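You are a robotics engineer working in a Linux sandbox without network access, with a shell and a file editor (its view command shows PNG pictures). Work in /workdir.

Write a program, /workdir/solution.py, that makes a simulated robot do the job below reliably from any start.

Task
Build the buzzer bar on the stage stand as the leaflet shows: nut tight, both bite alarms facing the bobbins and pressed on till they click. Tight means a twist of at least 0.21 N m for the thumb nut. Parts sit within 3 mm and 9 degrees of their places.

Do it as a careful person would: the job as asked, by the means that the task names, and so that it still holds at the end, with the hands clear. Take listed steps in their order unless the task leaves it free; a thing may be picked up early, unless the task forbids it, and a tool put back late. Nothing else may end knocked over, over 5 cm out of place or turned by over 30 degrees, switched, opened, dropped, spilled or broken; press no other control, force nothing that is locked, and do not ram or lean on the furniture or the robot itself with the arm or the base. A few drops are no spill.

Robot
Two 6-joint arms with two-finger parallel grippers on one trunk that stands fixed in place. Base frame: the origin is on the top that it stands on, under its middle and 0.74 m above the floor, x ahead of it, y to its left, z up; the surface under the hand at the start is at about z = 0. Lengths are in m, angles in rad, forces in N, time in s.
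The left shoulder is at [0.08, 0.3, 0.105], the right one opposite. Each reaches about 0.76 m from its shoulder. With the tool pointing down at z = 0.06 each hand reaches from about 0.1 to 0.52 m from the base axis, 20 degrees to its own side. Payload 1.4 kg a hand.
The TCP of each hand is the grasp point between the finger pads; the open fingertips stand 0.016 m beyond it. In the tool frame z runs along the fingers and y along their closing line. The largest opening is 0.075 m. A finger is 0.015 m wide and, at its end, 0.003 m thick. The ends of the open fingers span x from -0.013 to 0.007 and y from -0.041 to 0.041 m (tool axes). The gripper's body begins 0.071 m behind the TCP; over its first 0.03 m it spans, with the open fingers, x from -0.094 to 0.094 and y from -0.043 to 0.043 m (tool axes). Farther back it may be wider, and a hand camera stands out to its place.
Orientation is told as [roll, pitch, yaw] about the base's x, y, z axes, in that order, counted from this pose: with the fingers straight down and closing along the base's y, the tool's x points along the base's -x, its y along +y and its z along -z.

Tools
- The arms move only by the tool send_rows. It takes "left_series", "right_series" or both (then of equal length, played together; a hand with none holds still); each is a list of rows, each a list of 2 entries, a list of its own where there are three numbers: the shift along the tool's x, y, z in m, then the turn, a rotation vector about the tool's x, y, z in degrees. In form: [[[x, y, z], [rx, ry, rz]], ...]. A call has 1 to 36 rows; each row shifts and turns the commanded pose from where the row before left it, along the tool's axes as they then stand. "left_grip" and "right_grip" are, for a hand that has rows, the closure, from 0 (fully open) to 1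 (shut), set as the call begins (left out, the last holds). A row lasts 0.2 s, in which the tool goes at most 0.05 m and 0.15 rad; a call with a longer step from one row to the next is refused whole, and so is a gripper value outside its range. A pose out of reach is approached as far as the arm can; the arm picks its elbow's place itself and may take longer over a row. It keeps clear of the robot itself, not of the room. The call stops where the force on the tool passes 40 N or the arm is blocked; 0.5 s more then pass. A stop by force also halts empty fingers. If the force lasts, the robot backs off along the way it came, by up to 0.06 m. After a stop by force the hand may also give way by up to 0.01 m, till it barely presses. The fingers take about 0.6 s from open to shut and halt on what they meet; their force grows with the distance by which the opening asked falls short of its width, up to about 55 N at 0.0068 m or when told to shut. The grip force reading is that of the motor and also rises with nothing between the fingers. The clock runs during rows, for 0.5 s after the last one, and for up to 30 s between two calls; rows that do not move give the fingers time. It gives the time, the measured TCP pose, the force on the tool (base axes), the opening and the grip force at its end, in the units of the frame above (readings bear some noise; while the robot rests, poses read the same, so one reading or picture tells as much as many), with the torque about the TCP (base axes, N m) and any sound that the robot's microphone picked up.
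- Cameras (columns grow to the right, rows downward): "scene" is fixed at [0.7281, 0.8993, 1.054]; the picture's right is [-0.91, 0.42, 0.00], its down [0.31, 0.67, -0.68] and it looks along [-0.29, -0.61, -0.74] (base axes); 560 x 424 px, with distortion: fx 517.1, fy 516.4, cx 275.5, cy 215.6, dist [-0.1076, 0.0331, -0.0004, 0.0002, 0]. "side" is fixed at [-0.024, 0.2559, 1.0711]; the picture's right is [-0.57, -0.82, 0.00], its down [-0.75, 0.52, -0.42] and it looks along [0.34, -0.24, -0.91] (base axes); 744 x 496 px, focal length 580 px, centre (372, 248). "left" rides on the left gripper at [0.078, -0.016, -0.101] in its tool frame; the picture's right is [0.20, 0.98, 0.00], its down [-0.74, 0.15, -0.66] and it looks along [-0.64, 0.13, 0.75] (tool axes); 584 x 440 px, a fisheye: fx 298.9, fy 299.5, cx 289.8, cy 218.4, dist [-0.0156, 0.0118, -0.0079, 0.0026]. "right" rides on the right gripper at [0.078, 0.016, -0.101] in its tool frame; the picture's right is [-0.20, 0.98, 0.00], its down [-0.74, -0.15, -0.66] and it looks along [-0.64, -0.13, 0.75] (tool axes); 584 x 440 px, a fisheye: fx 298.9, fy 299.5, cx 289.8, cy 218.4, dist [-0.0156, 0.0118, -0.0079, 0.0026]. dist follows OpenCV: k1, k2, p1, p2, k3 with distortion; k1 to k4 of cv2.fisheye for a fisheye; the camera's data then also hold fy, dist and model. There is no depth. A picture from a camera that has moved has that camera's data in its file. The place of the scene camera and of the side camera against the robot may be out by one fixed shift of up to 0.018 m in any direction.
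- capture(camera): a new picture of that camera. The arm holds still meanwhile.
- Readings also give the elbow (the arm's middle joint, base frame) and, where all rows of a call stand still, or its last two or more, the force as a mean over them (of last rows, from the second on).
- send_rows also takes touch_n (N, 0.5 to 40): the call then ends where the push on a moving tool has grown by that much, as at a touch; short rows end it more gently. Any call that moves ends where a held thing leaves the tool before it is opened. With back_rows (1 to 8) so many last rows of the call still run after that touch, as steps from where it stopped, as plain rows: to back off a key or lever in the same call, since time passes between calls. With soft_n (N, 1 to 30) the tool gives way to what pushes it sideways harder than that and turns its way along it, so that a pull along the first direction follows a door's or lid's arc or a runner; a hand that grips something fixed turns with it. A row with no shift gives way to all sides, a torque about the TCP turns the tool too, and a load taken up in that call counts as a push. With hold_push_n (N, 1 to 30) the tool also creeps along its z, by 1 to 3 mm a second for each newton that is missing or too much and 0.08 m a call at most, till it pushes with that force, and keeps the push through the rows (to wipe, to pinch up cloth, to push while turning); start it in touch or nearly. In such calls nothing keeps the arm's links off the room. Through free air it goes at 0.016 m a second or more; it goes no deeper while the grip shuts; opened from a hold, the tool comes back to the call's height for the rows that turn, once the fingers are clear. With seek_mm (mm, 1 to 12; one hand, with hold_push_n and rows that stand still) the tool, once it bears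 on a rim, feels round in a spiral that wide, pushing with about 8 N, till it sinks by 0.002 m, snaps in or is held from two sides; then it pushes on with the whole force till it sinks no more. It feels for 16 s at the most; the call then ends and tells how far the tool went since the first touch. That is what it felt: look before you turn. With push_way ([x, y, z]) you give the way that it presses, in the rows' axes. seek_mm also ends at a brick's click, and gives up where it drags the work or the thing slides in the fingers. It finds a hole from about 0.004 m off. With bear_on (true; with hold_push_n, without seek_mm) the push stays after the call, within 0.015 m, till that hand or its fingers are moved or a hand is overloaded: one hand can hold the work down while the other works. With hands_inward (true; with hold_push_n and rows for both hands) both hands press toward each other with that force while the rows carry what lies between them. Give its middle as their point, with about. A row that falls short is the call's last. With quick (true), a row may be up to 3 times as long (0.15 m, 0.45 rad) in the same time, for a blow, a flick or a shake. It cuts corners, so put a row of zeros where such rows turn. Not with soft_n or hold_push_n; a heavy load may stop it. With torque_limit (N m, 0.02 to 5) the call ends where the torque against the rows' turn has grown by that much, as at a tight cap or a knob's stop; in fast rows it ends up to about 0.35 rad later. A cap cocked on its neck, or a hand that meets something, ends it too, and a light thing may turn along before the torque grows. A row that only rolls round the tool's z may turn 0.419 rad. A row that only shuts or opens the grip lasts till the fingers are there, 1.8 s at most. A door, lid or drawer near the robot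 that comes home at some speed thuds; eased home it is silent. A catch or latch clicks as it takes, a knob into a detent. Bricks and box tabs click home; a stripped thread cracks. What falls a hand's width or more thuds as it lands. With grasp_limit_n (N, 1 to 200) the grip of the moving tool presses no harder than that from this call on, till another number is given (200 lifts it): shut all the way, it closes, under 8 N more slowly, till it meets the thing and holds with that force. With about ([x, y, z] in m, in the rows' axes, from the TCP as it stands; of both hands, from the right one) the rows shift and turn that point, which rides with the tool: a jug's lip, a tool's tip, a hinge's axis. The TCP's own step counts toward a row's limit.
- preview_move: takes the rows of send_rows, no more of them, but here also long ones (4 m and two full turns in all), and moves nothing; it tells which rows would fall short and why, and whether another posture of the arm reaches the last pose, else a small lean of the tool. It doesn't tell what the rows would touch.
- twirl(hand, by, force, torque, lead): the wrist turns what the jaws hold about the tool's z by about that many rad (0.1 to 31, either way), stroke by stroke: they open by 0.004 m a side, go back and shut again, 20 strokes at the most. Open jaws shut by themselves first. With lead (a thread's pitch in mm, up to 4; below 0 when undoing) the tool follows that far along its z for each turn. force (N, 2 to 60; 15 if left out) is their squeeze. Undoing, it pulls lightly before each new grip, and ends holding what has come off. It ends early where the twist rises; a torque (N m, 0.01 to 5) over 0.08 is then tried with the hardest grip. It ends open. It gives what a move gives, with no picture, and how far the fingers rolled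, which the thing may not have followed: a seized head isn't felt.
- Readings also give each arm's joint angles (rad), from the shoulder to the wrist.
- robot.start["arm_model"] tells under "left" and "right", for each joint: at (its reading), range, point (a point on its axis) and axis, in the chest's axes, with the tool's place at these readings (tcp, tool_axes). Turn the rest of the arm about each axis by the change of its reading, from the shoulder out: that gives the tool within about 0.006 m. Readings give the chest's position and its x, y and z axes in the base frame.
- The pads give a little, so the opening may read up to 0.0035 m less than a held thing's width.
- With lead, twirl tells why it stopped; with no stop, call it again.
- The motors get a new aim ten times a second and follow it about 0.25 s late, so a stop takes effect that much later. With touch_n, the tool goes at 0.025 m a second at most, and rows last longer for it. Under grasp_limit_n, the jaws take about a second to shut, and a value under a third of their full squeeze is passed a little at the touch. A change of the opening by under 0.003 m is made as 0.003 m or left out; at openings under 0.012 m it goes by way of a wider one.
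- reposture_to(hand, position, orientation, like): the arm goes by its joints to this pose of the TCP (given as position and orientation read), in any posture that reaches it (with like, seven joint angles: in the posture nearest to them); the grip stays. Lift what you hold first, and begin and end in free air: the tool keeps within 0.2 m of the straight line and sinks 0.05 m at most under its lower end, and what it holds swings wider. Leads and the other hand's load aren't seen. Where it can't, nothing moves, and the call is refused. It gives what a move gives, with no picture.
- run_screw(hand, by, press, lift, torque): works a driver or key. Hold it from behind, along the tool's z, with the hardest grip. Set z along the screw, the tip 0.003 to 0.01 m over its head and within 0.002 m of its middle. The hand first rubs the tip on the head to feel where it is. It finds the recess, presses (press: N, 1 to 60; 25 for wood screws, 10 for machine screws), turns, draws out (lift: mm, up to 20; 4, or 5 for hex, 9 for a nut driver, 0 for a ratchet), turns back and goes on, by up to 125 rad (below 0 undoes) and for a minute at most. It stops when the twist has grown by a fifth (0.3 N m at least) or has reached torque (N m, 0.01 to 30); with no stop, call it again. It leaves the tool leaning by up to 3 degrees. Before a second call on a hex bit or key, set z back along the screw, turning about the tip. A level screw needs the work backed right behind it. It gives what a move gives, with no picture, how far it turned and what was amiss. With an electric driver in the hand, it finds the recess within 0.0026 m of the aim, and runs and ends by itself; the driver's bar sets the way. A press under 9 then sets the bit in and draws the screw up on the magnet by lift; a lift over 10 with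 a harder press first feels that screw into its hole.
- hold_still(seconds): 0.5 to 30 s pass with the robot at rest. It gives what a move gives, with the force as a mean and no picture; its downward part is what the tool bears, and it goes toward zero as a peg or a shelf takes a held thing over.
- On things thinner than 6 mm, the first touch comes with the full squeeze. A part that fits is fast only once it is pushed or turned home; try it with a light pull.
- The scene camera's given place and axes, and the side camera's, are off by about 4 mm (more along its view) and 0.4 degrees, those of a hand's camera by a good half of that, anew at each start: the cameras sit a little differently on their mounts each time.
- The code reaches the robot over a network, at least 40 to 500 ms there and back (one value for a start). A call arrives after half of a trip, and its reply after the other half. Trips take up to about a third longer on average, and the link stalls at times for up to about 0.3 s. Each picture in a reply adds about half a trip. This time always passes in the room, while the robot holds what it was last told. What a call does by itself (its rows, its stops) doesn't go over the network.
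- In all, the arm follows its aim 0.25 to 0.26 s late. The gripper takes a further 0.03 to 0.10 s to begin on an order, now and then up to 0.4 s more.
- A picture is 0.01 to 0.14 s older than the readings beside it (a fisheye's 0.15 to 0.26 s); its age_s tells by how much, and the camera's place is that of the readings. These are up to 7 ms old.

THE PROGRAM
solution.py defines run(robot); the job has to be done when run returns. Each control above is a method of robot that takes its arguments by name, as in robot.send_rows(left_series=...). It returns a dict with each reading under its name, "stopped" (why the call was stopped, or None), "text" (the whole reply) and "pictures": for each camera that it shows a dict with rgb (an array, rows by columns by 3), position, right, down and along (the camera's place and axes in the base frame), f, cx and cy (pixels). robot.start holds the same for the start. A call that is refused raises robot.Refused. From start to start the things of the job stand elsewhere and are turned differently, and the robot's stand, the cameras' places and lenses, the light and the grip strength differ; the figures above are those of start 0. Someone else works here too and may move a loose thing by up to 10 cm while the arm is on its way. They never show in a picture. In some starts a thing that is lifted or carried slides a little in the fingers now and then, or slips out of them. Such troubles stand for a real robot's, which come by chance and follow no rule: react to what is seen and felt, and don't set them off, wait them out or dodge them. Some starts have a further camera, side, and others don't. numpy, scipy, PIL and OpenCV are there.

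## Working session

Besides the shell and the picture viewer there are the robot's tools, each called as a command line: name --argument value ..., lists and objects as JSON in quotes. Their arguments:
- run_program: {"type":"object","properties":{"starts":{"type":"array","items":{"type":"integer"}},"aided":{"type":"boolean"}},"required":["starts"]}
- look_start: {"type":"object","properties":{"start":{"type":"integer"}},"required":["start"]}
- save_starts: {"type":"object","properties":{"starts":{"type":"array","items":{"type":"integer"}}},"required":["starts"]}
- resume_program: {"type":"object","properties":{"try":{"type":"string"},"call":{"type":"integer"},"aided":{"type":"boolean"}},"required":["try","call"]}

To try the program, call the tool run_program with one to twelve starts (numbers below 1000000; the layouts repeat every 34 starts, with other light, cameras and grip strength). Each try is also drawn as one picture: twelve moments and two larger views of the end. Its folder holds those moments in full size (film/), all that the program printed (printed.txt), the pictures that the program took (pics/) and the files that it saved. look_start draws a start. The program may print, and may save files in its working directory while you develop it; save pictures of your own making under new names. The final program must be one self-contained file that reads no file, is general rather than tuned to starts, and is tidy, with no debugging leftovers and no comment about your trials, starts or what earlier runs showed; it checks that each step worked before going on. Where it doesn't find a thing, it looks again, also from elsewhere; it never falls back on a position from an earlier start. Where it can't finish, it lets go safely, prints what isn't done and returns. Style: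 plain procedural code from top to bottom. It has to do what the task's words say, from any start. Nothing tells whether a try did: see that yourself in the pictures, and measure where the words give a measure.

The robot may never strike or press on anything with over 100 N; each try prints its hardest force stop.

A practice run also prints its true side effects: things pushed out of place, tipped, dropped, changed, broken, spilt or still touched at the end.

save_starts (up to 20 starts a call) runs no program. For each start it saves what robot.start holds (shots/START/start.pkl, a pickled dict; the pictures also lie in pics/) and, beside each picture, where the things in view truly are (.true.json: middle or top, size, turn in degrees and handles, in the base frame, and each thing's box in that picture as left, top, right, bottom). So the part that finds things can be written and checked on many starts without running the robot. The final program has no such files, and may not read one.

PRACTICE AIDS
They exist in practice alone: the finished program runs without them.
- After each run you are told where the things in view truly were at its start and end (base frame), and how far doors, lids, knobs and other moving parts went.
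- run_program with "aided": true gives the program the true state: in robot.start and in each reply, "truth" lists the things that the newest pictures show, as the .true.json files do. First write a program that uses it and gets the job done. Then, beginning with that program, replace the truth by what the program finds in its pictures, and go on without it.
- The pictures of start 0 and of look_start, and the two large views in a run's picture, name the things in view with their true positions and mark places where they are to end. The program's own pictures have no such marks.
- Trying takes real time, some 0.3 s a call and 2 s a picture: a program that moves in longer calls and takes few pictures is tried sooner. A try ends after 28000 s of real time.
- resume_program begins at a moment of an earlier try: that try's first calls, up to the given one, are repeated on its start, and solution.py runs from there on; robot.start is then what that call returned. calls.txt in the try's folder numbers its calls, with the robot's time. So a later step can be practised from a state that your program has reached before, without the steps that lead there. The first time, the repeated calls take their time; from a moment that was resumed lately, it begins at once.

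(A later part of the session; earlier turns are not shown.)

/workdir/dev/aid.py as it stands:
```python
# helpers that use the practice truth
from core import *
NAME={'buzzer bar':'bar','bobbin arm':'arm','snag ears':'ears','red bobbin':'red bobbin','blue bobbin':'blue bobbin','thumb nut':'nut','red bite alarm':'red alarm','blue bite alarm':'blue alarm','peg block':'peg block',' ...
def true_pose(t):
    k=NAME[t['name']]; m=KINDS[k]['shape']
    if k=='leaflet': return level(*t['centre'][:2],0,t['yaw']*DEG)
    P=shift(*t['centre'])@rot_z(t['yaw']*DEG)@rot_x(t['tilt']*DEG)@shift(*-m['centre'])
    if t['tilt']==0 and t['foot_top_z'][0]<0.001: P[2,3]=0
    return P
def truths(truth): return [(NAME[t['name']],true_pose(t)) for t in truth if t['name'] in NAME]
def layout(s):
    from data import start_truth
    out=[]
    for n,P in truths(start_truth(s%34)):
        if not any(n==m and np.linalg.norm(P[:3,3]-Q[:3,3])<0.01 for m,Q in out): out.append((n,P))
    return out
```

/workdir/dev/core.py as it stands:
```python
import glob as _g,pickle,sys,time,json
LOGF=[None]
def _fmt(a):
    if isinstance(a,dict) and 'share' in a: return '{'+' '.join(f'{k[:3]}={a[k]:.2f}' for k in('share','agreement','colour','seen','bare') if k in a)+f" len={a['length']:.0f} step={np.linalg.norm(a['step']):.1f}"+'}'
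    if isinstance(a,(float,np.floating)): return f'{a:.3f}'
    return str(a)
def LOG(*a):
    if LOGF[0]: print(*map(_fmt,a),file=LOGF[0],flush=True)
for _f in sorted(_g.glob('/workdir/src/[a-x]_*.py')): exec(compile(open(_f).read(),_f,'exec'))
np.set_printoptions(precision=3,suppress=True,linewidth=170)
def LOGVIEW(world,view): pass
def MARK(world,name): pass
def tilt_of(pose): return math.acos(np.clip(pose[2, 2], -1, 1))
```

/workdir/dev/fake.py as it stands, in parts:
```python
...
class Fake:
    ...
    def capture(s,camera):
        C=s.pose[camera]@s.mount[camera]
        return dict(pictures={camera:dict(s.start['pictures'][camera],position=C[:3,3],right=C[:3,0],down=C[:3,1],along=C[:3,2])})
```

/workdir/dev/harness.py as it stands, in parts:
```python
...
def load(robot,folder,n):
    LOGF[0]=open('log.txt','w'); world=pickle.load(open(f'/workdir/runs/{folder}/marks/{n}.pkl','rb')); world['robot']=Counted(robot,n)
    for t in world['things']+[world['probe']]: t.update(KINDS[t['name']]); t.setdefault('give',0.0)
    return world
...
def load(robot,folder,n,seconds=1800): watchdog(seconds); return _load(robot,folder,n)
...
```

```bash
cd /workdir; sed -n 1,290p src/l_work.py
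```

```text
# ---------------------------------------------------------------- picking up and putting down

SQUEEZE = 35


def face_right(world, thing):
    """Takes an alarm as turned about, if that is what its front has shown."""
    if thing["facing"] < -0.3:
        LOG("FLIP", thing["name"], thing["facing"])
        reframe(world, thing, rot_z(math.pi))
        thing["facing"] *= -1


def aim_error(arm, tool):
    step = to_step(inv(tool_of(arm)) @ tool)
    return np.linalg.norm(step[:3]) + 0.03 * np.linalg.norm(step[3:])


def attach(world, arm, thing, grip):
    """Notes that a thing is in a hand, where the closing fingers have centred it and, as far as they can, squared it."""
    tool = tool_of(arm)
    follows = adjoint(inv(tool)) @ (twist_of(world, thing) - arm_twist(world, arm, tool_of))
    off = to_step(inv(tool) @ thing["pose"] @ grip["pose"]) * [1, 0, 1, 0, 1, 0]
    spread = np.r_[np.array([0.8, 0.4, 0.6]) * MM, np.array([1.0, 1.5, 1.5]) * DEG] + grip["askew"] * np.array([0.005] * 3 + [0.6, 0.2, 0.6])
    put(world, thing, from_step(off) @ inv(grip["pose"]), spread, shift(0, 0, 0.008), follows, arm["hand"])
    arm.update(load=thing, grip=grip, held=arm["opening"], studied=False)


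def mislay(world, thing, near):
    """Notes that a thing has come to lie somewhere near a pose."""
    spot = shift(*near[:2, 3])
    put(world, thing, spot @ rot_z(yaw_of(near)), np.r_[[0.005] * 2, 0.0002, 0.005, 0.005, 0.2], spot)
    thing.update(sure=False, sights=0, fallen=True, give=0.0)
    LOG("LOST", thing["name"])


def holding(world, arm):
    if arm["load"] and arm["opening"] < 0.6 * arm["held"]:
        mislay(world, arm["load"], pose_of(world, arm["load"]))
        arm["load"] = None
    return arm["load"] is not None


def look_at_load(world, arm):
    """Looks how a thing sits in the hand, where it may have slid. Tells whether it is still there."""
    if holding(world, arm):
        look(world, arm)
    return arm["load"] is not None


def pick_up(world, thing, hold):
    """Takes a thing from the table, checking its place on the way. Tells whether it is lifted in the hand."""
    arm, grip = hold["arm"], hold["grip"]
    reframe(world, thing, inv(thing["pose"]) @ hold["pose"])
    planned = thing["pose"] @ grip["pose"]
    LOG("PICK", thing["name"], arm["hand"], hold["cost"], hold["opening"], grip["askew"], to_step(grip["pose"]), planned[:3, 3])
    if not go(world, arm, joints_to(arm, backed(planned, STAND_OFF))[0], min(hold["opening"], OPEN)):
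        return False
    for distance in (0.016, 0.006):
        look(world, arm)
        tool = thing["pose"] @ grip["pose"]
        change = to_step(inv(planned) @ tool)
        if not just_seen(world, thing):
            thing.update(sights=min(thing["sights"], 1))
        if not just_seen(world, thing) or np.linalg.norm(change[:3]) > 0.008 or np.linalg.norm(change[3:]) > 0.2:
            LOG("pick: not there", change)
            return False
        if not glide(world, arm, backed(tool, distance), 1.0, 0.008):
            return False
    for trim in (0.8, 0.6, 0.6):
        if trim == 0.8 or aim_error(arm, tool) > 0.0012:
            glide(world, arm, tool, trim)
    LOG("at grip", to_step(inv(tool) @ tool_of(arm)) * 1000, world["reply"][arm["hand"] + "_ft_force"])
    if aim_error(arm, tool) < 0.004:
        send(world, arm, [], 0.0, grasp_limit_n=SQUEEZE)
        LOG("closed", arm["opening"] * 1000, grip["width"] * 1000, world["reply"][arm["hand"] + "_finger_force"])
        if -0.0045 - 0.02 * grip["askew"] < arm["opening"] - grip["width"] < 0.004 + 0.02 * grip["askew"] and arm["opening"] > 0.001:
            attach(world, arm, thing, grip)
            look(world, arm)
            glide(world, arm, lifted(tool, LIFT))
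            return holding(world, arm)
    let_go(world, arm, hold["opening"])
    loosen(world, thing, *play_of(thing, 3))
    return False


def let_go(world, arm, opening):
    """Opens a hand and draws it back."""
    tool = tool_of(arm)
    send(world, arm, [], min(opening, OPEN))
    arm["load"] = None
    return glide(world, arm, backed(tool, STAND_OFF), pace=0.008, rest=2)


def anywhere(world, arm):
    """A way to leave the thing in a hand on the table, as near as can be; if the fingers are in the way, from just above it."""
    thing = arm["load"]
    now, grip, usual = pose_of(world, thing), dict(pose=inv(thing["pose"])), rests_for(world, thing)
    for rests, height, most in ((usual, 0.0, 0.6), (usual, 0.003, 1.0), (thing["rests"], 0.003, 1.0), (usual, 0.008, 2.0),
                                (thing["rests"], 0.02, np.inf)):
        places = [lifted(free_places(world, thing, rest), height) for rest in rests]
        places = np.vstack([poses[strains(arm, thing, [grip], poses, LIFT).min((1, 2)) < most] for poses in places])
        turn = np.array([np.linalg.norm(to_step(inv(now) @ place)[3:]) for place in places])
        for k in np.argsort(np.linalg.norm(places[:, :2, 3] - now[:2, 3], axis=1) + 0.1 * turn)[:40]:
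            hold = holds(world, thing, places[k], LIFT)[0]
            if hold["cost"] < most:
                return hold
    return None


def put_down(world, arm, places=()):
    """Sets the thing in a hand on the table, at one of some poses if it can. Tells whether the hand is empty."""
    thing = arm["load"]
    for attempt, place in enumerate([*places, None, None, None, None]):
        hold = None if place is None else holds(world, thing, place, LIFT)[0]
        hold = hold if hold and hold["cost"] < np.inf else anywhere(world, arm)
        LOG("PUT", thing["name"], hold and hold["pose"][:3, 3])
        arrived = hold is not None and go(world, arm, joints_to(arm, lifted(hold["pose"], LIFT) @ inv(thing["pose"]))[0])
        if not (look_at_load(world, arm) if attempt < 3 else holding(world, arm)):
            return True
        tool = hold["pose"] @ inv(thing["pose"]) if arrived else None
        if arrived and aim_error(arm, lifted(tool, LIFT)) < 0.025 and glide(world, arm, lifted(tool, 0.006), 1.0):
            glide(world, arm, lifted(tool, -0.0015), 0.8, 0.003)
            if holding(world, arm):
                release(world, arm, hold)
            return True
        if not holding(world, arm):
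            return True
    return False


def release(world, arm, hold):
    """Lets go of a thing that is on the table, and looks how it has come to rest."""
    thing = arm["load"]
    pose = pose_of(world, thing)
    rest, twin = rest_of(thing, hold["pose"])
    flat = pose @ inv(hold["pose"]) @ twin @ inv(thing["rests"][rest])
    LOG("down", to_step(inv(hold["pose"]) @ pose) * 1000, world["reply"][arm["hand"] + "_ft_force"])
    lay(world, thing, rest, [*flat[:2, 3], yaw_of(flat)], twist_of(world, thing), pose[:3, 3] + UP, 0.002)
    let_go(world, arm, hold["opening"])
    look(world, arm)
    thing.update(sights=thing["sights"] if just_seen(world, thing) else 0, give=0.0)


def rake(world, thing):
    """Pushes a thing that no grip can reach out into the open. Tells whether the fingers got to it."""
    stroke, was = plan_rake(world, thing), thing["pose"]
    if stroke is None:
        return False
    arm, first, last = stroke
    LOG("RAKE", thing["name"], arm["hand"], first[:3, 3], last[:3, 3], first[:3, 2])
    make_way(world, arm, [first, last])
    if not go(world, arm, joints_to(arm, backed(first, STAND_OFF))[0], 0.0):
        return False
    look(world, arm)
    first, last = shift(*(thing["pose"] - was)[:2, 3]) @ np.array([first, last])
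    for tool, trim in ((backed(first, 0.016), 1.0), (backed(first, 0.004), 1.0), (first, 0.8), (last, 0.0)):
        if not glide(world, arm, tool, trim):
            break
    mislay(world, thing, shift(*tool_of(arm)[:2, 3] - first[:2, 3]) @ thing["pose"])
    glide(world, arm, backed(tool_of(arm), STAND_OFF), pace=0.008, rest=2)
    return True


# ---------------------------------------------------------------- fitting a part on its post

def seat_of(world, step):
    return step["on"]["pose"] @ shift(*step["at"])


def off_seat(world, step, thing):
    """The shift and turn from a part's seat to the part."""
    return to_step(inv(seat_of(world, step)) @ pose_of(world, thing))


def tool_over(world, step, thing, height, wiggle=np.zeros(6)):
    return seat_of(world, step) @ shift(0, 0, height) @ from_step(wiggle) @ inv(thing["pose"])


def line_up(world, arm, step, watched):
    """Brings the hole of the part in a hand just over the end of its post, with the other hand's camera if that watches.
    Gives up if the part is not seen to sit in the fingers about as thought."""
    thing, top, since = arm["load"], step["top"], world["looks"]
    for height in (0.005, 0.002):
        if watched:
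            loosen(world, thing, *play_of(thing, 0.7))
            arm["studied"] = False
        if not look_at_load(world, arm):
            return False
        if watched:
            look(world, partner(world, arm))
        tool = tool_over(world, step, thing, top + height)
        if thing["last"] <= since or thing["facing"] < -0.3 or aim_error(arm, tool) > 0.03:
            LOG("ASKEW", thing["last"] > since, thing["facing"], aim_error(arm, tool))
            return False
        if not glide(world, arm, tool, 1.0, rest=2):
            return False
        LOG("lined", off_seat(world, step, thing) * 1000)
    for _ in range(5):
        if np.hypot(*off_seat(world, step, thing)[:2]) < 0.0007:
            break
        glide(world, arm, tool_over(world, step, thing, top + 0.002), 0.6)
        LOG("lined", off_seat(world, step, thing) * 1000)
    return holding(world, arm)


def lower(world, arm, step, heights, most):
    """Lowers a part through heights over its seat till it lags by the most allowed. Tells how high it got."""
    thing = arm["load"]
    for height in heights:
        moved_on = glide(world, arm, tool_over(world, step, thing, height), pace=0.0025, rest=0)
        if not holding(world, arm):
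            return np.inf
        off = off_seat(world, step, thing)
        LOG("lower", height * 1000, off * 1000, world["reply"][arm["hand"] + "_ft_force"])
        if not moved_on or off[2] - height > most:
            break
    return off[2]


def slide_on(world, arm, step, reach):
    """Slides the part in a hand down its post, and wiggles it so far where it sticks. Tells whether it gets to its stop."""
    thing, height = arm["load"], step["top"] + 0.002
    for _ in range(4):
        height = lower(world, arm, step, np.r_[np.arange(height - 0.005, step["stop"], -0.004), step["stop"] - 0.002], 0.003)
        if height < step["stop"] + 0.003 or height == np.inf:
            break
        for a in np.arange(1, 9) * math.pi / 4:
            wiggle = np.r_[math.cos(a) * reach, math.sin(a) * reach, 0, 0, 0, math.sin(2 * a) * 0.05]
            glide(world, arm, tool_over(world, step, thing, height - 0.003, wiggle), rest=0)
            LOG("wiggle", off_seat(world, step, thing) * 1000, world["reply"][arm["hand"] + "_ft_force"])
            if not holding(world, arm):
                return False
            if off_seat(world, step, thing)[2] < height - 0.002:
                break
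        else:
            return False
        height = off_seat(world, step, thing)[2]
    return height < step["stop"] + 0.003


def sits(world, arm, step, watched):
    """Looks whether the part in a hand has gone down its post, and has not just tipped or slid in the fingers."""
    thing = arm["load"]
    loosen(world, thing, *play_of(thing, 0.7))
    arm["studied"] = False
    for onlooker in [arm, partner(world, arm)][:1 + watched]:
        look(world, onlooker)
        off = off_seat(world, step, thing)
        LOG("SITS", thing["name"], just_seen(world, thing), off[:3] * 1000, off[3:] / DEG)
        if just_seen(world, thing) and np.hypot(*off[:2]) < 0.003 and off[2] < step["stop"] + 0.004 and np.hypot(*off[3:5]) < 0.2:
            return True
    return False


def note_seated(world, step, lean, height=0.0):
    """Notes that a part is on its seat, or so high above it, where it may lean by some degrees."""
    pose = seat_of(world, step) @ shift(0, 0, height)
    spread = np.r_[np.array([0.3, 0.3, 0.5 + 0.2 * lean]) * MM, np.array([lean, lean, 2.0]) * DEG]
    put(world, step["part"], pose, spread, pose, twist_of(world, step["on"]))
    step["part"].update(seat=step, last=0, fallen=False)


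def confirm(world, step, since=0):
    """Looks till a part has been seen on its seat since a given look. Tells whether it has."""
    thing = step["part"]
    for attempt in range(4):
        if attempt:
            middle = carry(thing["pose"], [thing["shape"]["centre"]])
            arm = go_look(world, list(world["arms"].values()), middle, lambda sharp: sharp ** 2, (0.18, 0.26))
            if arm:
                look(world, arm)
        off = off_seat(world, step, thing)
        LOG("SEATED", thing["name"], thing["last"] > since, off[:3] * 1000, off[3:] / DEG)
        if thing["last"] > since and np.hypot(*off[:2]) < 0.004 + 0.001 * attempt and -0.004 < off[2] < step["stop"] + 0.004:
            return True
    return False


def fit_on(world, arm, step):
    """Puts the part in a hand on its post and lets go. Tells whether it got there; if not, the hand may still hold it."""
    thing = arm["load"]
    for reach in (0.002, 0.003, 0.004):
        face_right(world, thing)
        hold = holds(world, thing, seat_of(world, step), step["top"] + HOVER)[0]
        LOG("FIT", thing["name"], hold["cost"])
        if hold["cost"] == np.inf:
            return False
```

```bash
cd /workdir; sed -n 291,544p src/l_work.py
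```

```text
        reframe(world, thing, inv(hold["pose"]) @ seat_of(world, step))
        for part in world["things"]:
            if part["seat"]:
                loosen(world, part, *play_of(part, 0.5))
        above, home = tool_over(world, step, thing, step["top"] + HOVER), tool_over(world, step, thing, 0)
        if not go(world, arm, joints_to(arm, above)[0]) or not holding(world, arm):
            return False
        watched = watch(world, arm, [above, home, backed(home, STAND_OFF)])
        if line_up(world, arm, step, watched):
            MARK(world, "lined")
            above, world["clicked"] = lifted(tool_of(arm), HOVER), False
            down = slide_on(world, arm, step, reach) and (world["clicked"] or sits(world, arm, step, watched))
            if down and ("alarm" not in thing["name"] or press_home(world, arm, step)):
                note_seated(world, step, 0.7 if step["stop"] > 0.002 else 3.5, step["stop"] * (thing["name"] == "nut"))
                let_go(world, arm, hold["opening"])
                look(world, partner(world, arm) if watched else arm)
                return True
        if holding(world, arm):
            glide(world, arm, above, rest=2)
        if not holding(world, arm):
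            return False
        loosen(world, thing, *play_of(thing, 1))
        arm["studied"] = False
        look(world, arm)
    return False


def press_home(world, arm, step):
    """Presses the alarm in a hand down its post, harder and harder till it clicks. Tells whether it did."""
    thing = arm["load"]
    send(world, arm, [], 0.0, grasp_limit_n=200)
    for depth in np.arange(0.002, 0.046, 0.003):
        if world["clicked"] or not holding(world, arm) or world["reply"][arm["hand"] + "_ft_force"][2] > 34:
            break
        if not glide(world, arm, tool_over(world, step, thing, -depth), rest=2):
            break
        LOG("press", depth, off_seat(world, step, thing) * 1000, world["reply"][arm["hand"] + "_ft_force"])
    if holding(world, arm):
        glide(world, arm, tool_over(world, step, thing, off_seat(world, step, thing)[2] - 0.001))
    return world["clicked"] and holding(world, arm)


# ---------------------------------------------------------------- tightening the nut

NUT_OPENING = 0.046
FIRM = 0.38


def nut_stroke(world, step):
    """The arm, and its tool poses told from the nut's seat, for the longest clockwise stroke with little lean."""
    offers, yaws = [], np.arange(44, -44, -1) * 0.14
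    for arm in world["arms"].values():
        scene = scene_for(world, arm, [step["part"]], other_arm=False)
        for grip in (grip for grip in GRIPS["nut"] if grip["seats"]):
            tools = seat_of(world, step) @ shift(0, 0, 0.003) @ rot_z(yaws) @ grip["pose"]
            q, margin = joints_to(arm, tools)
            free = np.flatnonzero((margin > 0.1) & (room(arm, q, scene, NUT_OPENING) > 0.001))
            for run in np.split(free, np.flatnonzero(np.diff(free) > 1) + 1):
                run = run[np.cumsum(joints_to(arm, lifted(tools[run], 0.025))[1] > 0.05) > 0][:23]
                offers.append((len(run) - 40 * grip["effort"], arm, inv(seat_of(world, step)) @ tools[run]))
    return max(offers, key=lambda offer: offer[0])[1:]


def sweep(world, arm, tools, **more):
    return send(world, arm, tool_at(arm["hand"], joints_to(arm, tools)[0]), **more)


def wring(world, arm, step, start):
    """Turns the nut on by small steps till it resists firmly. Tells the greatest twist that was read."""
    most = 0.0
    for angle in np.arange(1, 11) * 0.03:
        sweep(world, arm, (seat_of(world, step) @ rot_z(-angle) @ start)[None], rest=3)
        lever = tool_of(arm)[:3, 3] - seat_of(world, step)[:3, 3]
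        twist = world["reply"][arm["hand"] + "_ft_torque"][2] + np.cross(lever, world["reply"][arm["hand"] + "_ft_force"])[2]
        most = max(most, twist)
        LOG("wring", angle, yaw_of(tool_of(arm) @ inv(seat_of(world, step) @ start)), twist, arm["opening"], world["reply"][arm["hand"] + "_finger_force"])
        if most > FIRM + 0.12:
            break
    return most


def tighten(world, step):
    """Turns the nut down stroke by stroke. Tells whether it ends on the bar with a firm twist."""
    nut, (arm, tools) = step["part"], nut_stroke(world, step)
    LOG("STROKE", arm["hand"], len(tools), tilt_of(tools[0] @ DOWN) / DEG)
    make_way(world, arm, seat_of(world, step) @ tools[::5])
    if not go(world, arm, joints_to(arm, lifted(seat_of(world, step) @ tools[0], 0.025))[0], NUT_OPENING):
        return False
    look(world, arm)
    glide(world, arm, seat_of(world, step) @ tools[0])
    snug = tight = False
    for stroke in range(40):
        send(world, arm, [], 0.0, grasp_limit_n=200)
        if snug:
            MARK(world, "snug")
            snug = tight = wring(world, arm, step, tools[0]) > FIRM
        else:
            snug = not sweep(world, arm, seat_of(world, step) @ tools[1:], torque_limit=0.25)
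        here = np.argmin([aim_error(arm, tool) for tool in seat_of(world, step) @ tools])
        LOG("turned", stroke, here, world["reply"][arm["hand"] + "_ft_force"], world["reply"][arm["hand"] + "_ft_torque"])
        send(world, arm, [arm["aim"]] * 3 + list(tool_at(arm["hand"], joints_to(arm, seat_of(world, step) @ tools[here::-1])[0])), NUT_OPENING)
        loosen(world, nut, np.array([0, 0, 0.0007, 0, 0, 0]), nut["pose"])
        nut["pose"] = nut["pose"] @ shift(0, 0, -0.00125 * 0.14 * here / (2 * math.pi))
        if snug or stroke % 5 == 4:
            note_seated(world, named(world, "bar")[0]["seat"], 0.7 if tight else 3.5)
            look(world, arm)
            LOG("NUT", off_seat(world, step, nut) * 1000)
        if tight:
            break
    glide(world, arm, lifted(seat_of(world, step) @ tools[0], 0.025))
    return tight and off_seat(world, step, nut)[2] < 0.002


# ---------------------------------------------------------------- the job

def next_move(world, thing, goal, rise, aside=False):
    """Plans a move. Where a thing is hemmed in, later plans may cut into the hulls round it, which are a little too wide."""
    face_right(world, thing)
    plan = plan_for(world, thing, goal, rise, aside)
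    if plan is None:
        thing["give"] = min(thing["give"] + 0.002, 0.006)
    return plan


def carry_out(world, thing, plan, step):
    """Does one planned move, and remembers where it fails. Tells whether it seated the part.
    A fallen part that will not be taken may lie otherwise than thought, and is then looked for afresh."""
    take, leave, seating = plan
    arm, tools = take["arm"], [hold["pose"] @ hold["grip"]["pose"] for hold in (take, leave)]
    make_way(world, arm, tools)
    taken = pick_up(world, thing, take)
    if taken and seating and fit_on(world, arm, step):
        return True
    stuck = not taken or aim_error(arm, lifted(tools[0], LIFT)) < 0.015
    if not taken or (seating and thing["sure"]):
        thing["failures"].append((arm["hand"], tools[0 if stuck else 1]))
    if holding(world, arm):
        put_down(world, arm, [leave["pose"]] * (not seating) + [take["pose"]] * bool(stuck))
    elif not taken and thing["fallen"] and len(thing["failures"]) % 3 == 0:
        mislay(world, thing, thing["pose"])
    return False


def move_aside(world, thing, steps):
    step = next(step for step in steps if step["part"] is thing)
    for _ in range(3):
        if thing["holder"] or not survey(world, [thing], 20):
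            return False
        plan = next_move(world, thing, step["nominal"], step["top"] + HOVER, aside=True)
        if plan is None:
            return False
        carry_out(world, thing, plan, step)
        if np.linalg.norm(thing["pose"][:2, 3] - plan[1]["pose"][:2, 3]) < 0.02:
            return True
    return False


def unblock(world, thing, step, steps):
    """Moves aside the loose part that bars the most grips for taking a thing or for seating it.
    Where none does, and planning has failed before, it rakes the thing out or moves its nearest neighbour."""
    at_seat = costs_of(holds(world, thing, step["nominal"], step["top"] + HOVER, True)).min() == np.inf
    pose, rise = (step["nominal"], step["top"] + HOVER) if at_seat else (thing["pose"], LIFT)

    def apart(other):
        return np.linalg.norm(other["pose"][:2, 3] - pose[:2, 3])

    def grips_without(other):
        emptier = dict(world, things=[t for t in world["things"] if t is not other])
        return np.isfinite(costs_of(holds(emptier, thing, pose, rise, at_seat))).sum()

    near = sorted((other for other in loose_parts(world) if other is not thing and other["sure"] and apart(other) < 0.22), key=apart)
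    gains = np.array([grips_without(other) for other in near]) - grips_without(None)
    if any(move_aside(world, near[k], steps) for k in np.argsort(-gains, kind="stable")[:2] if gains[k] > 0):
        return
    if thing["give"] > 0.003 and (at_seat or not rake(world, thing)) and near:
        move_aside(world, near[0], steps)


def assign_parts(world):
    """The leaflet's steps with the parts that they take, of a pair each to the nearer side."""
    stand, leaflet = named(world, "stand")[0], named(world, "leaflet")[0]
    if (inv(stand["pose"]) @ leaflet["pose"])[1, 3] < 0:
        reframe(world, stand, rot_z(math.pi))
    steps = []
    for name, on, at, top, stop in STEPS:
        free = [thing for thing in named(world, name) if not any(thing is step["part"] for step in steps)]
        part = min(free, key=lambda thing: 0 if thing["pose"] is None else (inv(stand["pose"]) @ thing["pose"])[0, 3])
        at = np.array(at) * MM
        steps.append(dict(part=part, on=stand if on is None else steps[on]["part"], at=at, top=top * MM,
                          stop=stop * MM, nominal=(stand["pose"] if on is None else steps[on]["nominal"]) @ shift(*at)))
    return steps


def clear_site(world, steps):
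    """Moves aside the parts that the growing set would hem in, or that would be in the way of its building."""
    for number, step in enumerate(steps[1:], 1):
        thing = step["part"]
        built = [(earlier["part"]["shape"], earlier["nominal"], 0.0) for earlier in steps[:number]]
        if thing["sure"] and np.linalg.norm(thing["pose"][:2, 3] - steps[0]["nominal"][:2, 3]) < 0.25:
            now, later = (costs_of(holds(world, thing, thing["pose"], LIFT, more=more)).min() for more in ((), built))
            in_way = gaps(thing["shape"], np.array([lifted(thing["pose"], up) for up in (0, 0.03, 0.06, 0.09)]), hulls(built)).min() < 0.012
            LOG("site", thing["name"], now, later, in_way)
            for attempt in range(3 if in_way or later > min(now + 0.7, 3) else 0):
                if attempt and thing["sure"] and not thing["holder"]:
                    unblock(world, thing, step, steps)
                if move_aside(world, thing, steps):
                    break


def fell_on_post(world, step):
    """Whether a part that slipped out right over its post is seen to have slid down it."""
    thing = step["part"]
    if thing["sure"] or "alarm" in thing["name"] or np.hypot(*off_seat(world, step, thing)[:2]) > 0.006:
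        return False
    note_seated(world, step, 3.5, step["stop"] * (thing["name"] == "nut"))
    return True


def do_step(world, step, steps):
    """Finds a step's part and fits it, with as many moves as it takes. Tells whether it is seen to be in its place."""
    thing = step["part"]
    for _ in range(14):
        if not all([put_down(world, arm) for arm in world["arms"].values() if holding(world, arm)]):
            return False
        survey(world, [part for part in loose_parts(world) if not part["sure"]], 4)
        if overdue(world) or not survey(world, [thing], 26):
            return False
        plan = next_move(world, thing, seat_of(world, step), step["top"] + HOVER)
        if plan is None:
            LOG("no plan", thing["name"])
            thing["sights"] = 0
            unblock(world, thing, step, steps)
        elif carry_out(world, thing, plan, step) or fell_on_post(world, step):
            for earlier in steps if "alarm" in thing["name"] else ():
                if earlier["part"]["seat"] and earlier is not step and (earlier["at"][:2] == step["at"][:2]).all():
                    note_seated(world, earlier, 0.7)
            if confirm(world, step):
                return thing["name"] != "nut" or tighten(world, step) or tighten(world, step)
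            thing.update(seat=None, sure=False, sights=0, fallen=True)
    return False


def get_ready(world):
    for arm in world["arms"].values():
        rise(world, arm)
    for _ in range(2):
        forget(world)
        for arm in world["arms"].values():
            look(world, arm)
    survey(world, world["things"], 12)
    ready = survey(world, [thing for thing in world["things"] if thing["name"] != "peg block"], 36)
    for thing in named(world, "leaflet") + named(world, "stand"):
        thing["sights"] += 4
    return ready
```

```bash
cd /workdir; cat dev/harness.py dev/camfit.py; grep -n "look 11[0-9]\|look 12[0-2]" runs/026_start143/log.txt | head -20
```

```text
# dev only: logging, checkpoints, comparison with the truth
import sys,os; sys.path.insert(0,'/workdir/dev')
import core
from core import *
from aid import truths,NAME
class Counted:
    def __init__(s,robot,n=0): s.r=robot; s.n=n; s.start=robot.start; s.Refused=robot.Refused; s.truth=None
    def __getattr__(s,k):
        f=getattr(s.r,k)
        def g(**a):
            s.n+=1; r=f(**a); s.truth=r.get('truth') or s.truth
            new={k:v for k,v in r.items() if not k.startswith(('left','right','chest')) and k not in('t','text','stopped','pictures','truth','taken','stops so far') and not k.startswith('stopped')}
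            if new: LOG('EXTRA',s.n,new)
            return r
        return g
LAST={}
def logview(world,view):
    arm=view['arm']; C=camera_of(arm); os.makedirs('views',exist_ok=True); R=world['robot']
    S=[(t['name'],pose_of(world,t),t['sure'],t['last']==world['looks']) for t in world['things'] if t['pose'] is not None]
    pic=dict(view['picture']); pic['rgb']=cv2.imencode('.png',pic['rgb'])[1]
    pickle.dump(dict(pic=pic,C=C,things=S,truth=R.truth,n=R.n,t=world['reply'].get('t'),hand=arm['hand'],tool=tool_of(arm),opening=arm['opening']),open(f"views/{world['looks']:03d}.pkl",'wb'))
    if R.truth:
        for t in world['things']:
            if t['seat'] and t['last']==world['looks'] and t is [x['part'] for x in world['steps'] if x['part']['seat']][-1]:
                c=[x for x in R.truth if NAME.get(x['name'])==t['name']]
                if c:
                    x=min(c,key=lambda x:np.linalg.norm(x['centre']-t['pose'][:3,3])); LOG('   ON',t['name'],x['centre'],x['yaw'],x['tilt'],x['foot_top_z'],'est z',t['pose'][2,3]*1000)
    if R.truth and arm['load']:
        t=arm['load']; T=truths(R.truth); P=pose_of(world,t)
        ref=[x for x in named(world,'bar') if x is not t and x['seat']]
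        c=[Q for n,Q in T if n==t['name']]
        if c:
            mid=[t['shape']['centre']]; Q=min(c,key=lambda Q:np.linalg.norm(Q[:3,3]-P[:3,3])); d=carry(P,mid)[0]-carry(Q,mid)[0]
            B=[Q for n,Q in T if n=='bar']; m=[KINDS['bar']['shape']['centre']]
            e=d-(carry(ref[0]['pose'],m)[0]-carry(B[0],m)[0]) if ref and B else d*np.nan
            LOG('   TRUTH',t['name'],'abs',d*1e3,'rel',e*1e3,'tilt',round(tilt_of(P)/DEG,1),round(tilt_of(Q)/DEG,1),'dyaw',round(wrap(yaw_of(P)-yaw_of(Q))/DEG,1))
def mark(world,name):
    R=world['robot']; os.makedirs('marks',exist_ok=True); LOG('MARK',name,R.n,world['reply'].get('t'))
    strip=lambda t:{k:t.pop(k) for k in list(t) if k in('shape','rests') or isinstance(k,tuple)}
    kept=[strip(t) for t in world['things']+[world['probe']]]
    pickle.dump(dict(world,robot=None,reply={k:v for k,v in world['reply'].items() if k!='pictures'}),open(f'marks/{R.n}.pkl','wb'))
    for t,k in zip(world['things']+[world['probe']],kept): t.update(k)
core.LOGVIEW=logview; core.MARK=mark
def begin(robot):
    LOGF[0]=open('log.txt','w'); return new_world(Counted(robot))
def load(robot,folder,n):
    LOGF[0]=open('log.txt','w'); world=pickle.load(open(f'/workdir/runs/{folder}/marks/{n}.pkl','rb')); world['robot']=Counted(robot,n)
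    for t in world['things']+[world['probe']]: t.update(KINDS[t['name']]); t.setdefault('give',0.0)
    return world
def job(world,upto=99):
    if 'steps' not in world:
        LOG('READY',get_ready(world)); world['steps']=assign_parts(world); mark(world,'ready')
    if not any(t['seat'] for t in world['things']):
        clear_site(world,world['steps']); world['cleared']=True
    for k,step in enumerate(world['steps'][:upto]):
        if step['part']['seat']: continue
        mark(world,f'step {k} {step["part"]["name"]}')
        if not do_step(world,step,world['steps']): print('failed',k); LOG('FAILED',k); return
    mark(world,'end')
import faulthandler
def watchdog(seconds): faulthandler.dump_traceback_later(seconds,exit=True)
_begin,_load=begin,load
def begin(robot,seconds=2700): watchdog(seconds); return _begin(robot)
def load(robot,folder,n,seconds=1800): watchdog(seconds); return _load(robot,folder,n)
import glob
def marks(run): return sorted(int(os.path.basename(f)[:-4]) for f in glob.glob(f'/workdir/runs/{run}/marks/*.pkl'))
def getw(run,n):
    world=pickle.load(open(f'/workdir/runs/{run}/marks/{n}.pkl','rb')); world.setdefault('leniency',0)
    for t in world['things']+[world['probe']]: t.update(KINDS[t['name']]); t.setdefault('fallen',False); t.setdefault('hint',None); t.setdefault('give',0.0)
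    return world
# camfit.py run mark view... : how far the camera was from the filter's belief
from cu import *
LOGF[0]=sys.stdout
run,mark=sys.argv[1:3]; out=[]
for n in sys.argv[3:]:
    w=getw(run,mark); d=getv(run,n); arm=w['arms'][d['hand']]; arm['opening']=d['opening']; arm['load']=None; partner(w,arm)['q']=parked(partner(w,arm))
    view=view_from(w,arm,d['pic']); at=np.arange(len(w['cov']))[arm['at']][WOBBLE]
    w['cov'][at,at]+=np.r_[[0.008]*3,[1.5*DEG]*3]**2; T0=tool_of(arm); C0=camera_of(arm)
    for name in ('red alarm','blue bobbin','peg block','red alarm'):
        for t in named(w,name):
            if showing(w,view,t)[0]>0.5:
                fit=sight(w,view,t)
                if fit: 
                    LOG(name,merit_of(t,fit),fit)
                    if merit_of(t,fit)>-0.1: learn(w,*fit['lesson'])
    T=tool_of(arm); C=camera_of(arm)
    print(n,'q',arm['q'],'tool shift',(T-T0)[:3,3]*1e3,'cam shift',(C-C0)[:3,3]*1e3,'turn(world)',to_step(T@inv(T0))[3:]/DEG)
    J=np.array([to_step(shift(*-T0[:3,3])@frames_of(arm,arm['q']+1e-5*e)[6]@inv(T)@shift(*T0[:3,3]))/1e-5 for e in np.eye(6)]).T
    print('   joints',np.linalg.lstsq(J*np.r_[[1e3]*3,[100]*3][:,None],np.r_[(T-T0)[:3,3],to_step(T@inv(T0))[3:]]*np.r_[[1e3]*3,[100]*3],rcond=1e-2)[0]/DEG)
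    im=d['pic']['rgb'].copy()
    for t in w['things']:
        for x,y in project(d['pic'],carry(inv(C)@t['pose'],t['shape']['at'][::3])).astype(int):
            if 0<=x<im.shape[1] and 0<=y<im.shape[0]: im[y,x]=(0,255,0)
    out.append(im)
V.save(V.grid(out,3))
1135:look 110 right
1150:MARK lined 385 725.900 look 110
1157:look 111 left
1169:look 112 right
1181:MARK step red alarm 395 736.400 look 112
1185:look 113 left
1194:look 114 left
1201:look 115 left
1207:look 116 left
1211:look 117 left
1214:look 118 left
1220:look 119 left
1225:look 120 left
1232:look 121 left
1239:look 122 left
```

```bash
cd /workdir; sed -n 1178,1262p runs/026_start143/log.txt | cut -c1-250; grep -n "red alarm" runs/026_start143/log.txt | head -20 | cut -c1-220; python3 - <<'E'
import pickle
d=pickle.load(open('shots/0/start.pkl','rb'))
for j in d['arm_model']['left']['joints'] if 'joints' in d['arm_model']['left'] else [d['arm_model']['left']]: print(j)
E
```

```text
   seen red alarm True 1.000 51.315 0.046 0.499 {sha=0.75 agr=0.79 col=0.47 see=1.00 bar=1.00 len=200 step=0.6}
   seen peg block True 1.000 42.022 0.165 2.736 {sha=0.82 agr=0.82 col=0.00 see=1.00 bar=1.00 len=168 step=2.1}
SEATED ears True [ 0.042 -0.072  0.364] [-5.224  0.017  0.146]
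MARK step red alarm 395 736.400 look 112
go right 0.506
PICK red alarm left 0.801 0.070 0.377 [-0.004  0.01   0.048  2.145 -1.937  0.936] [0.612 0.188 0.027]
go left 0.868
look 113 left
   shifted blue bobbin {sha=0.69 agr=0.55 col=0.72 see=1.00 bar=1.00 len=233 step=5.8}
   seen blue bobbin True 1.000 43.997 0.128 6.501 {sha=0.80 agr=0.72 col=0.88 see=1.00 bar=1.00 len=239 step=4.0}
   vague red alarm False 1.000 118.096 -0.786 1.443 {sha=0.06 agr=-0.29 col=0.00 see=1.00 bar=1.00 len=473 step=2.4}
   seen peg block True 0.900 112.956 -0.198 5.716 {sha=0.51 agr=0.33 col=0.00 see=1.00 bar=1.00 len=302 step=3.8}
   vague red bobbin False 1.000 27.996 -0.665 1.059 {sha=0.20 agr=-0.62 col=0.09 see=1.00 bar=1.00 len=144 step=0.9}
found red bobbin [ 0.624  0.317 -0.371] [0. 0. 1.] 2.142 {sha=0.80 agr=0.59 col=0.64 see=1.00 bar=0.89 len=143 step=4.4}
pick: not there [-0.  0.  0. -0. -0. -0.]
go left 0.212
look 114 left
   seen peg block True 0.950 135.518 0.136 6.602 {sha=0.79 agr=0.77 col=0.00 see=0.93 bar=1.00 len=373 step=1.7}
   seen red alarm True 1.000 142.592 -0.005 1.346 {sha=0.69 agr=0.89 col=0.78 see=1.00 bar=1.00 len=655 step=6.3}
   vague red bobbin False 0.840 38.164 -0.838 3.226 {sha=0.07 agr=-0.90 col=0.00 see=0.77 bar=1.00 len=187 step=0.3}
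hint red bobbin [ 0.645  0.375 -0.377] [0. 0. 1.] 1.416 {sha=0.85 agr=0.77 col=0.80 see=0.65 bar=1.00 len=128 step=3.2}
no plan red alarm
go left 0.129
look 115 left
   seen peg block True 0.775 176.470 0.149 9.036 {sha=0.89 agr=0.07 col=0.00 see=0.61 bar=1.00 len=362 step=3.1}
   unclear red bobbin False 6.705 -0.745 {sha=0.18 agr=-0.98 col=0.00 see=1.00 bar=1.00 len=336 step=4.3}
   vague red bobbin False 1.000 46.954 -0.858 6.705 {sha=0.07 agr=-0.99 col=0.00 see=1.00 bar=1.00 len=363 step=1.5}
found red bobbin [ 0.671  0.394 -0.618] [0. 0. 1.] 2.612 {sha=0.83 agr=0.82 col=0.90 see=1.00 bar=1.00 len=273 step=3.8}
go left 0.211
look 116 left
   vague red bobbin False 1.000 40.405 -0.798 2.031 {sha=0.12 agr=-0.97 col=0.00 see=1.00 bar=1.00 len=305 step=3.5}
found red bobbin [ 0.643  0.379 -0.888] [0. 0. 1.] 2.475 {sha=0.81 agr=0.30 col=0.80 see=1.00 bar=1.00 len=312 step=0.4}
go left 0.140
look 117 left
   seen red bobbin True 1.000 40.350 0.127 1.517 {sha=0.80 agr=0.85 col=0.80 see=1.00 bar=1.00 len=293 step=1.9}
go left 0.165
look 118 left
   seen blue bobbin True 0.679 35.827 0.185 3.957 {sha=0.86 agr=0.87 col=0.91 see=0.87 bar=1.00 len=236 step=5.5}
   seen peg block True 0.425 110.175 0.297 5.757 {sha=0.95 agr=0.84 col=0.00 see=0.66 bar=1.00 len=348 step=3.0}
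   seen red bobbin True 1.000 29.985 0.182 0.938 {sha=0.85 agr=0.85 col=0.76 see=1.00 bar=1.00 len=211 step=3.0}
   seen red alarm True 1.000 123.877 0.070 0.990 {sha=0.77 agr=0.96 col=0.86 see=1.00 bar=1.00 len=507 step=2.0}
go left 0.155
look 119 left
   seen blue bobbin True 1.000 40.261 0.126 1.231 {sha=0.80 agr=0.85 col=0.89 see=1.00 bar=1.00 len=251 step=1.8}
   seen red alarm True 0.657 79.412 0.062 0.813 {sha=0.77 agr=0.65 col=0.00 see=0.69 bar=1.00 len=300 step=2.1}
PICK red alarm left 1.917 0.070 0.377 [-0.004  0.01   0.048  2.145 -1.937  0.936] [0.612 0.188 0.027]
go left 0.256
look 120 left
   seen blue bobbin True 1.000 44.295 0.117 1.257 {sha=0.79 agr=0.77 col=0.93 see=1.00 bar=1.00 len=239 step=2.5}
   seen peg block True 0.925 113.587 -0.114 5.617 {sha=0.58 agr=0.43 col=0.00 see=0.91 bar=0.95 len=250 step=3.7}
   shifted red bobbin {sha=0.78 agr=0.46 col=0.66 see=1.00 bar=1.00 len=181 step=5.1}
   seen red bobbin True 1.000 28.081 0.174 4.690 {sha=0.85 agr=0.66 col=0.70 see=1.00 bar=1.00 len=176 step=4.2}
   shifted red alarm {sha=0.25 agr=0.36 col=0.00 see=1.00 bar=1.00 len=476 step=5.3}
   seen red alarm True 1.000 118.773 -0.023 18.041 {sha=0.70 agr=0.58 col=0.00 see=1.00 bar=1.00 len=476 step=7.4}
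look 121 left
   vague blue bobbin False 1.000 45.359 -0.692 1.188 {sha=0.16 agr=-0.54 col=0.32 see=1.00 bar=1.00 len=243 step=2.0}
   vague peg block True 0.575 116.442 -0.392 5.799 {sha=0.45 agr=-0.56 col=0.00 see=0.79 bar=0.84 len=195 step=2.9}
   seen red bobbin True 1.000 29.343 -0.042 1.038 {sha=0.74 agr=-0.07 col=0.00 see=1.00 bar=0.49 len=89 step=2.1}
   vague red alarm False 1.000 135.336 -0.642 1.521 {sha=0.18 agr=-0.08 col=0.00 see=1.00 bar=1.00 len=503 step=4.0}
pick: not there [ 0.004  0.002 -0.004  0.001 -0.009  0.016]
go left 0.467
look 122 left
   seen stand True 0.481 112.420 0.185 1.191 {sha=0.89 agr=0.90 col=0.00 see=0.72 bar=0.60 len=463 step=1.2}
   seen bar True 0.361 88.676 0.130 0.729 {sha=0.80 agr=0.70 col=0.00 see=0.46 bar=0.51 len=136 step=0.6}
   seen arm True 1.000 124.252 -0.025 0.996 {sha=0.54 agr=0.52 col=0.00 see=1.00 bar=0.54 len=283 step=2.2}
   seen ears True 0.248 89.569 0.066 1.006 {sha=0.88 agr=0.95 col=0.00 see=0.21 bar=0.98 len=169 step=1.0}
   seen blue bobbin True 0.728 34.137 0.154 0.976 {sha=0.82 agr=0.88 col=0.87 see=0.60 bar=1.00 len=170 step=2.5}
   seen peg block True 0.388 126.208 0.224 6.224 {sha=0.87 agr=0.90 col=0.00 see=0.65 bar=1.00 len=265 step=2.3}
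   vague red alarm False 1.000 129.650 -0.513 1.822 {sha=0.23 agr=0.42 col=0.36 see=1.00 bar=1.00 len=513 step=2.6}
found red alarm [ 0.633  0.228 -2.043] [-1.  0.  0.] 2.537 {sha=0.79 agr=0.86 col=0.85 see=1.00 bar=1.00 len=442 step=0.8}
go left 0.127
look 123 left
   seen blue bobbin True 0.951 33.528 0.189 0.993 {sha=0.86 agr=0.93 col=0.95 see=0.90 bar=1.00 len=190 step=2.4}
   seen peg block True 0.787 76.888 0.187 4.890 {sha=0.84 agr=0.76 col=0.00 see=0.64 bar=1.00 len=191 step=2.6}
   seen red bobbin True 1.000 27.191 0.197 2.193 {sha=0.87 agr=0.80 col=0.76 see=1.00 bar=1.00 len=178 step=3.0}
   seen red alarm True 1.000 110.260 0.087 1.202 {sha=0.79 agr=0.80 col=0.87 see=1.00 bar=1.00 len=406 step=1.0}
go left 0.076
look 124 left
   seen blue bobbin True 0.938 34.925 0.146 1.144 {sha=0.82 agr=0.84 col=0.88 see=0.95 bar=1.00 len=208 step=1.0}
   seen peg block True 0.300 74.371 0.210 4.701 {sha=0.86 agr=0.93 col=0.00 see=0.47 bar=1.00 len=136 step=1.7}
   seen red bobbin True 0.951 23.692 0.212 0.777 {sha=0.88 agr=0.79 col=0.72 see=0.93 bar=1.00 len=153 step=2.3}
   seen red alarm True 1.000 113.704 0.059 0.913 {sha=0.76 agr=0.73 col=0.71 see=1.00 bar=1.00 len=464 step=0.8}
no plan red alarm
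RAKE red alarm left [0.562 0.168 0.019] [0.642 0.198 0.019] [ 0.532  0.433 -0.728]
go left 0.181
5:found red alarm [0.62  0.245 0.039] [0.    0.988 0.156] 2.760 {sha=0.90 agr=0.84 col=0.69 see=1.00 bar=1.00 len=185 step=1.1}
16:   seen red alarm True 1.000 32.912 0.035 1.485 {sha=0.77 agr=0.48 col=0.00 see=1.00 bar=1.00 len=130 step=2.1}
25:found red alarm [0.615 0.241 0.097] [0.    0.988 0.156] 2.723 {sha=0.90 agr=0.84 col=0.67 see=1.00 bar=1.00 len=189 step=1.8}
37:   seen red alarm True 1.000 33.143 0.065 1.669 {sha=0.80 agr=0.49 col=0.00 see=1.00 bar=1.00 len=131 step=1.9}
48:   seen red alarm True 1.000 55.214 0.198 1.122 {sha=0.90 agr=0.85 col=0.62 see=1.00 bar=1.00 len=253 step=1.3}
60:   seen red alarm True 1.000 70.869 0.203 1.134 {sha=0.90 agr=0.94 col=0.85 see=1.00 bar=1.00 len=321 step=1.8}
70:   seen red alarm True 1.000 34.033 0.112 0.647 {sha=0.82 agr=0.62 col=0.00 see=1.00 bar=1.00 len=173 step=2.0}
89:   seen red alarm True 0.777 80.000 0.168 1.019 {sha=0.87 agr=0.78 col=0.00 see=0.65 bar=1.00 len=271 step=1.1}
94:   seen red alarm True 1.000 66.766 0.166 0.797 {sha=0.87 agr=0.86 col=0.75 see=1.00 bar=1.00 len=311 step=1.2}
173:   seen red alarm True 0.488 44.559 0.072 0.625 {sha=0.78 agr=0.67 col=0.00 see=0.53 bar=1.00 len=128 step=0.8}
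192:   seen red alarm True 0.464 44.553 0.040 0.538 {sha=0.74 agr=0.70 col=0.00 see=0.52 bar=1.00 len=127 step=1.2}
222:   seen red alarm True 0.307 31.651 0.094 0.590 {sha=0.80 agr=0.68 col=0.00 see=0.39 bar=1.00 len=100 step=1.0}
266:   seen red alarm True 1.000 56.512 0.153 0.577 {sha=0.85 agr=0.70 col=0.45 see=1.00 bar=1.00 len=242 step=1.5}
276:   seen red alarm True 0.373 51.712 0.039 0.756 {sha=0.74 agr=0.72 col=0.00 see=0.46 bar=1.00 len=138 step=0.7}
283:   seen red alarm True 0.488 50.178 0.046 0.703 {sha=0.75 agr=0.66 col=0.00 see=0.49 bar=1.00 len=155 step=1.2}
338:   seen red alarm True 1.000 67.587 0.184 0.576 {sha=0.88 agr=0.85 col=0.73 see=1.00 bar=1.00 len=308 step=1.1}
355:   seen red alarm True 1.000 67.750 0.163 0.519 {sha=0.86 agr=0.85 col=0.70 see=1.00 bar=1.00 len=311 step=1.2}
375:   seen red alarm True 1.000 68.709 0.153 0.535 {sha=0.85 agr=0.82 col=0.68 see=1.00 bar=1.00 len=314 step=1.2}
396:   seen red alarm True 1.000 62.620 0.123 0.583 {sha=0.82 agr=0.72 col=0.15 see=1.00 bar=1.00 len=278 step=1.4}
411:   seen red alarm True 1.000 64.228 0.088 0.609 {sha=0.79 agr=0.69 col=0.12 see=1.00 bar=1.00 len=287 step=0.6}
{'at': [0.00384, 0.43459, 0.0, 1.26728, 1.4378, 1.56748, 0.00576], 'range': [[-2.58309, 3.01942], [-1.53589, 2.05949], [0.0, 0.0], [0.03491, 3.05433], [-1.53589, 1.53589], [0.03491, 3.10669], [-2.05949, 2.05949]], 'point': [[0.06, 0.3, -0.0409], [0.08, 0.2999, 0.0], [0.08, 0.2999, 0.0], [0.1912, 0.2995, 0.2395], [0.4419, 0.2985, 0.2669], [0.4815, 0.2984, 0.193], [0.4421, 0.2984, 0.1576]], 'axis': [[0.0, 0.0, -1.0], [0.0039, 1.0, 0.0], [0.0, 0.0, 0.0], [0.0039, 1.0, 0.0], [0.0039, 1.0, 0.0], [1.0, -0.0039, 0.0019], [-0.0019, 0.0033, 1.0]], 'slides': [False, False, False, False, False, False, False], 'tcp': [0.3984, 0.2979, 0.0265], 'tool_axes':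 [[-1.0, -0.0018, -0.0019], [-0.0018, 1.0, -0.0033], [0.0019, -0.0033, -1.0]]}
```

```bash
cd /workdir; sed -n 395,415p runs/026_start143/calls.txt | cut -c1-330; ls runs/026_start143 runs/026_start143/film | head -40
```

```text
395 736.5 s capture
396 758.9 s send_rows
397 764.6 s send_rows
398 764.8 s capture
399 771.7 s send_rows
400 771.9 s capture
401 791.5 s send_rows
402 791.6 s capture
403 795.2 s send_rows
404 795.3 s capture
405 797.9 s send_rows
406 798.0 s capture
407 800.1 s send_rows
408 800.3 s capture
409 802.5 s send_rows
410 802.7 s capture
411 828.2 s send_rows
412 828.3 s capture
413 830.4 s send_rows
414 830.6 s capture
415 836.9 s send_rows
runs/026_start143:
calls.txt
film
film.png
log.txt
marks
pics
printed.txt
solution.py
views

runs/026_start143/film:
00_0s.png
01_42s.png
02_71s.png
03_107s.png
04_155s.png
05_193s.png
06_275s.png
07_349s.png
08_486s.png
09_668s.png
10_759s.png
11_879s.png
```

```bash
cd /workdir; cp solution.py /tmp/solution_026.py; cat > solution.py <<'E'
def run(robot):
    print(robot.start["text"][:1500])
    for cam in ("scene", "side", "right"):
        try:
            robot.capture(camera=cam)
        except robot.Refused as e:
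            print(cam, e)
    print(robot.hold_still(seconds=1)["text"][:1500])
E
```

```text
(no output)
```

resume_program --try "026_start143" --call 397

```text
start 143: the program ran to its end; ended at 767 s after 4 calls; force stops 1, the hardest at 50 N; side effects: none; picture: runs/027_start143/film.png
truly, at the start (base frame, m): buzzer bar middle [0.271, 0.318, 0.022], turned -98.0 degrees; bobbin arm middle [0.507, 0.055, 0.014], turned 159.0 degrees; snag ears middle [0.414, 0.022, 0.06], turned 159.0 degrees; red bobbin middle [0.629, 0.385, 0.014], turned 176.0 degrees; bobbin arm middle [0.086, 0.158, 0.014], turned 34.0 degrees; snag ears middle [0.25, -0.291, 0.06], turned -58.0 degrees; blue bobbin middle [0.411, 0.248, 0.014], turned 166.0 degrees; thumb nut middle [0.405, -0.104, 0.006], turned -154.0 degrees; red bite alarm middle [0.601, 0.198, 0.016], turned -5.0 degrees; blue bite alarm middle [0.011, -0.134, 0.016], turned 96.0 degrees; peg block middle [0.552, 0.283, 0.012], turned -135.0 degrees; leaflet middle [0.567, -0.175, 0.133], turned -134.0 degrees; peg block middle [0.096, -0.135, 0.012], turned -136.0 degrees
truly, at the end (base frame, m): buzzer bar middle [0.322, 0.103, 0.084], turned -135.0 degrees; bobbin arm middle [0.352, 0.192, 0.09], turned -135.0 degrees; snag ears middle [0.381, 0.164, 0.144], turned -135.0 degrees; red bobbin middle [0.629, 0.385, 0.014], turned 176.0 degrees; bobbin arm middle [0.232, 0.072, 0.09], turned -135.0 degrees; snag ears middle [0.261, 0.043, 0.144], turned -135.0 degrees; blue bobbin middle [0.411, 0.248, 0.014], turned 166.0 degrees; thumb nut middle [0.332, 0.092, 0.082], turned -14.0 degrees; red bite alarm middle [0.601, 0.198, 0.016], turned -5.0 degrees; blue bite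 alarm middle [0.011, -0.134, 0.016], turned 96.0 degrees; peg block middle [0.552, 0.283, 0.012], turned -135.0 degrees; peg block middle [0.096, -0.135, 0.012], turned -136.0 degrees; leaflet middle [0.567, -0.175, 0.133], turned -134.0 degrees
t: 764.6
left_position: [0.592, 0.1886, 0.0548]
left_orientation: [-0.263, -0.867, 1.423]
left_ft_force: [5.2, -2.4, 1.2]
left_mean force: [-1.3, 1.19, -0.37]
left_ft_torque: [0.0, 0.03, -0.04]
left_grip_width: 0.0694
left_finger_force: 0.1
left_joint angles: [0.394, 1.131, 0.0, 0.487, 1.407, 2.461, 1.639]
left_elbow: [0.2989, 0.201, 0.2172]
right_position: [0.2275, -0.2101, 0.262]
right_orientation: [0.018, -0.581, 0.497]
right_ft_force: [0.0, -0.3, 1.6]
right_mean force: [0.03, -0.27, 0.92]
right_ft_torque: [-0.01, 0.01, 0.03]
right_grip_width: 0.0749
right_finger_force: 0.0
right_joint angles: [0.469, -0.503, 0.0, 1.674, 1.389, 1.539, -0.023]
right_elbow: [-0.0361, -0.3491, 0.3359]
left joints allow a turn about the tool's z of: [0.0, -0.349]
chest position: [-0.0, -0.0002, 0.105]
chest axes: [[1.0, 0.0, 0.0], [0.0, 1.0, 0.0], [0.0, 0.0, 1.0]]
stops so far: 1, the hardest at 50 N
t: 766.9
left_position: [0.5914, 0.1889, 0.0534]
left_orientation: [-0.255, -0.867, 1.415]
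left_ft_force: [5.1, -2.6, 0.9]
left_mean force: [5.37, -2.56, 1.25]
left_ft_torque: [0.01, 0.09, -0.02]
left_grip_width: 0.0694
left_finger_force: 0.1
left_joint angles: [0.394, 1.131, 0.0, 0.492, 1.407, 2.461, 1.639]
left_elbow: [0.2989, 0.201, 0.2172]
right_position: [0.2275, -0.2101, 0.262]
right_orientation: [0.018, -0.581, 0.497]
right_ft_force: [0.1, -0.6, 0.1]
right_mean force: [-0.23, -0.41, 0.79]
right_ft_torque: [0.0, 0.01, 0.01]
right_grip_width: 0.0749
right_finger_force: 0.0
right_joint angles: [0.469, -0.503, 0.0, 1.674, 1.389, 1.539, -0.023]
right_elbow: [-0.0361, -0.3491, 0.3359]
chest position: [-0.0, -0.0002, 0.105]
chest axes: [[1.0, 0.0, 0.0], [0.0, 1.0, 0.0], [0.0, 0.0, 1.0]]
stops so far: 1, the hardest at 50 N
```

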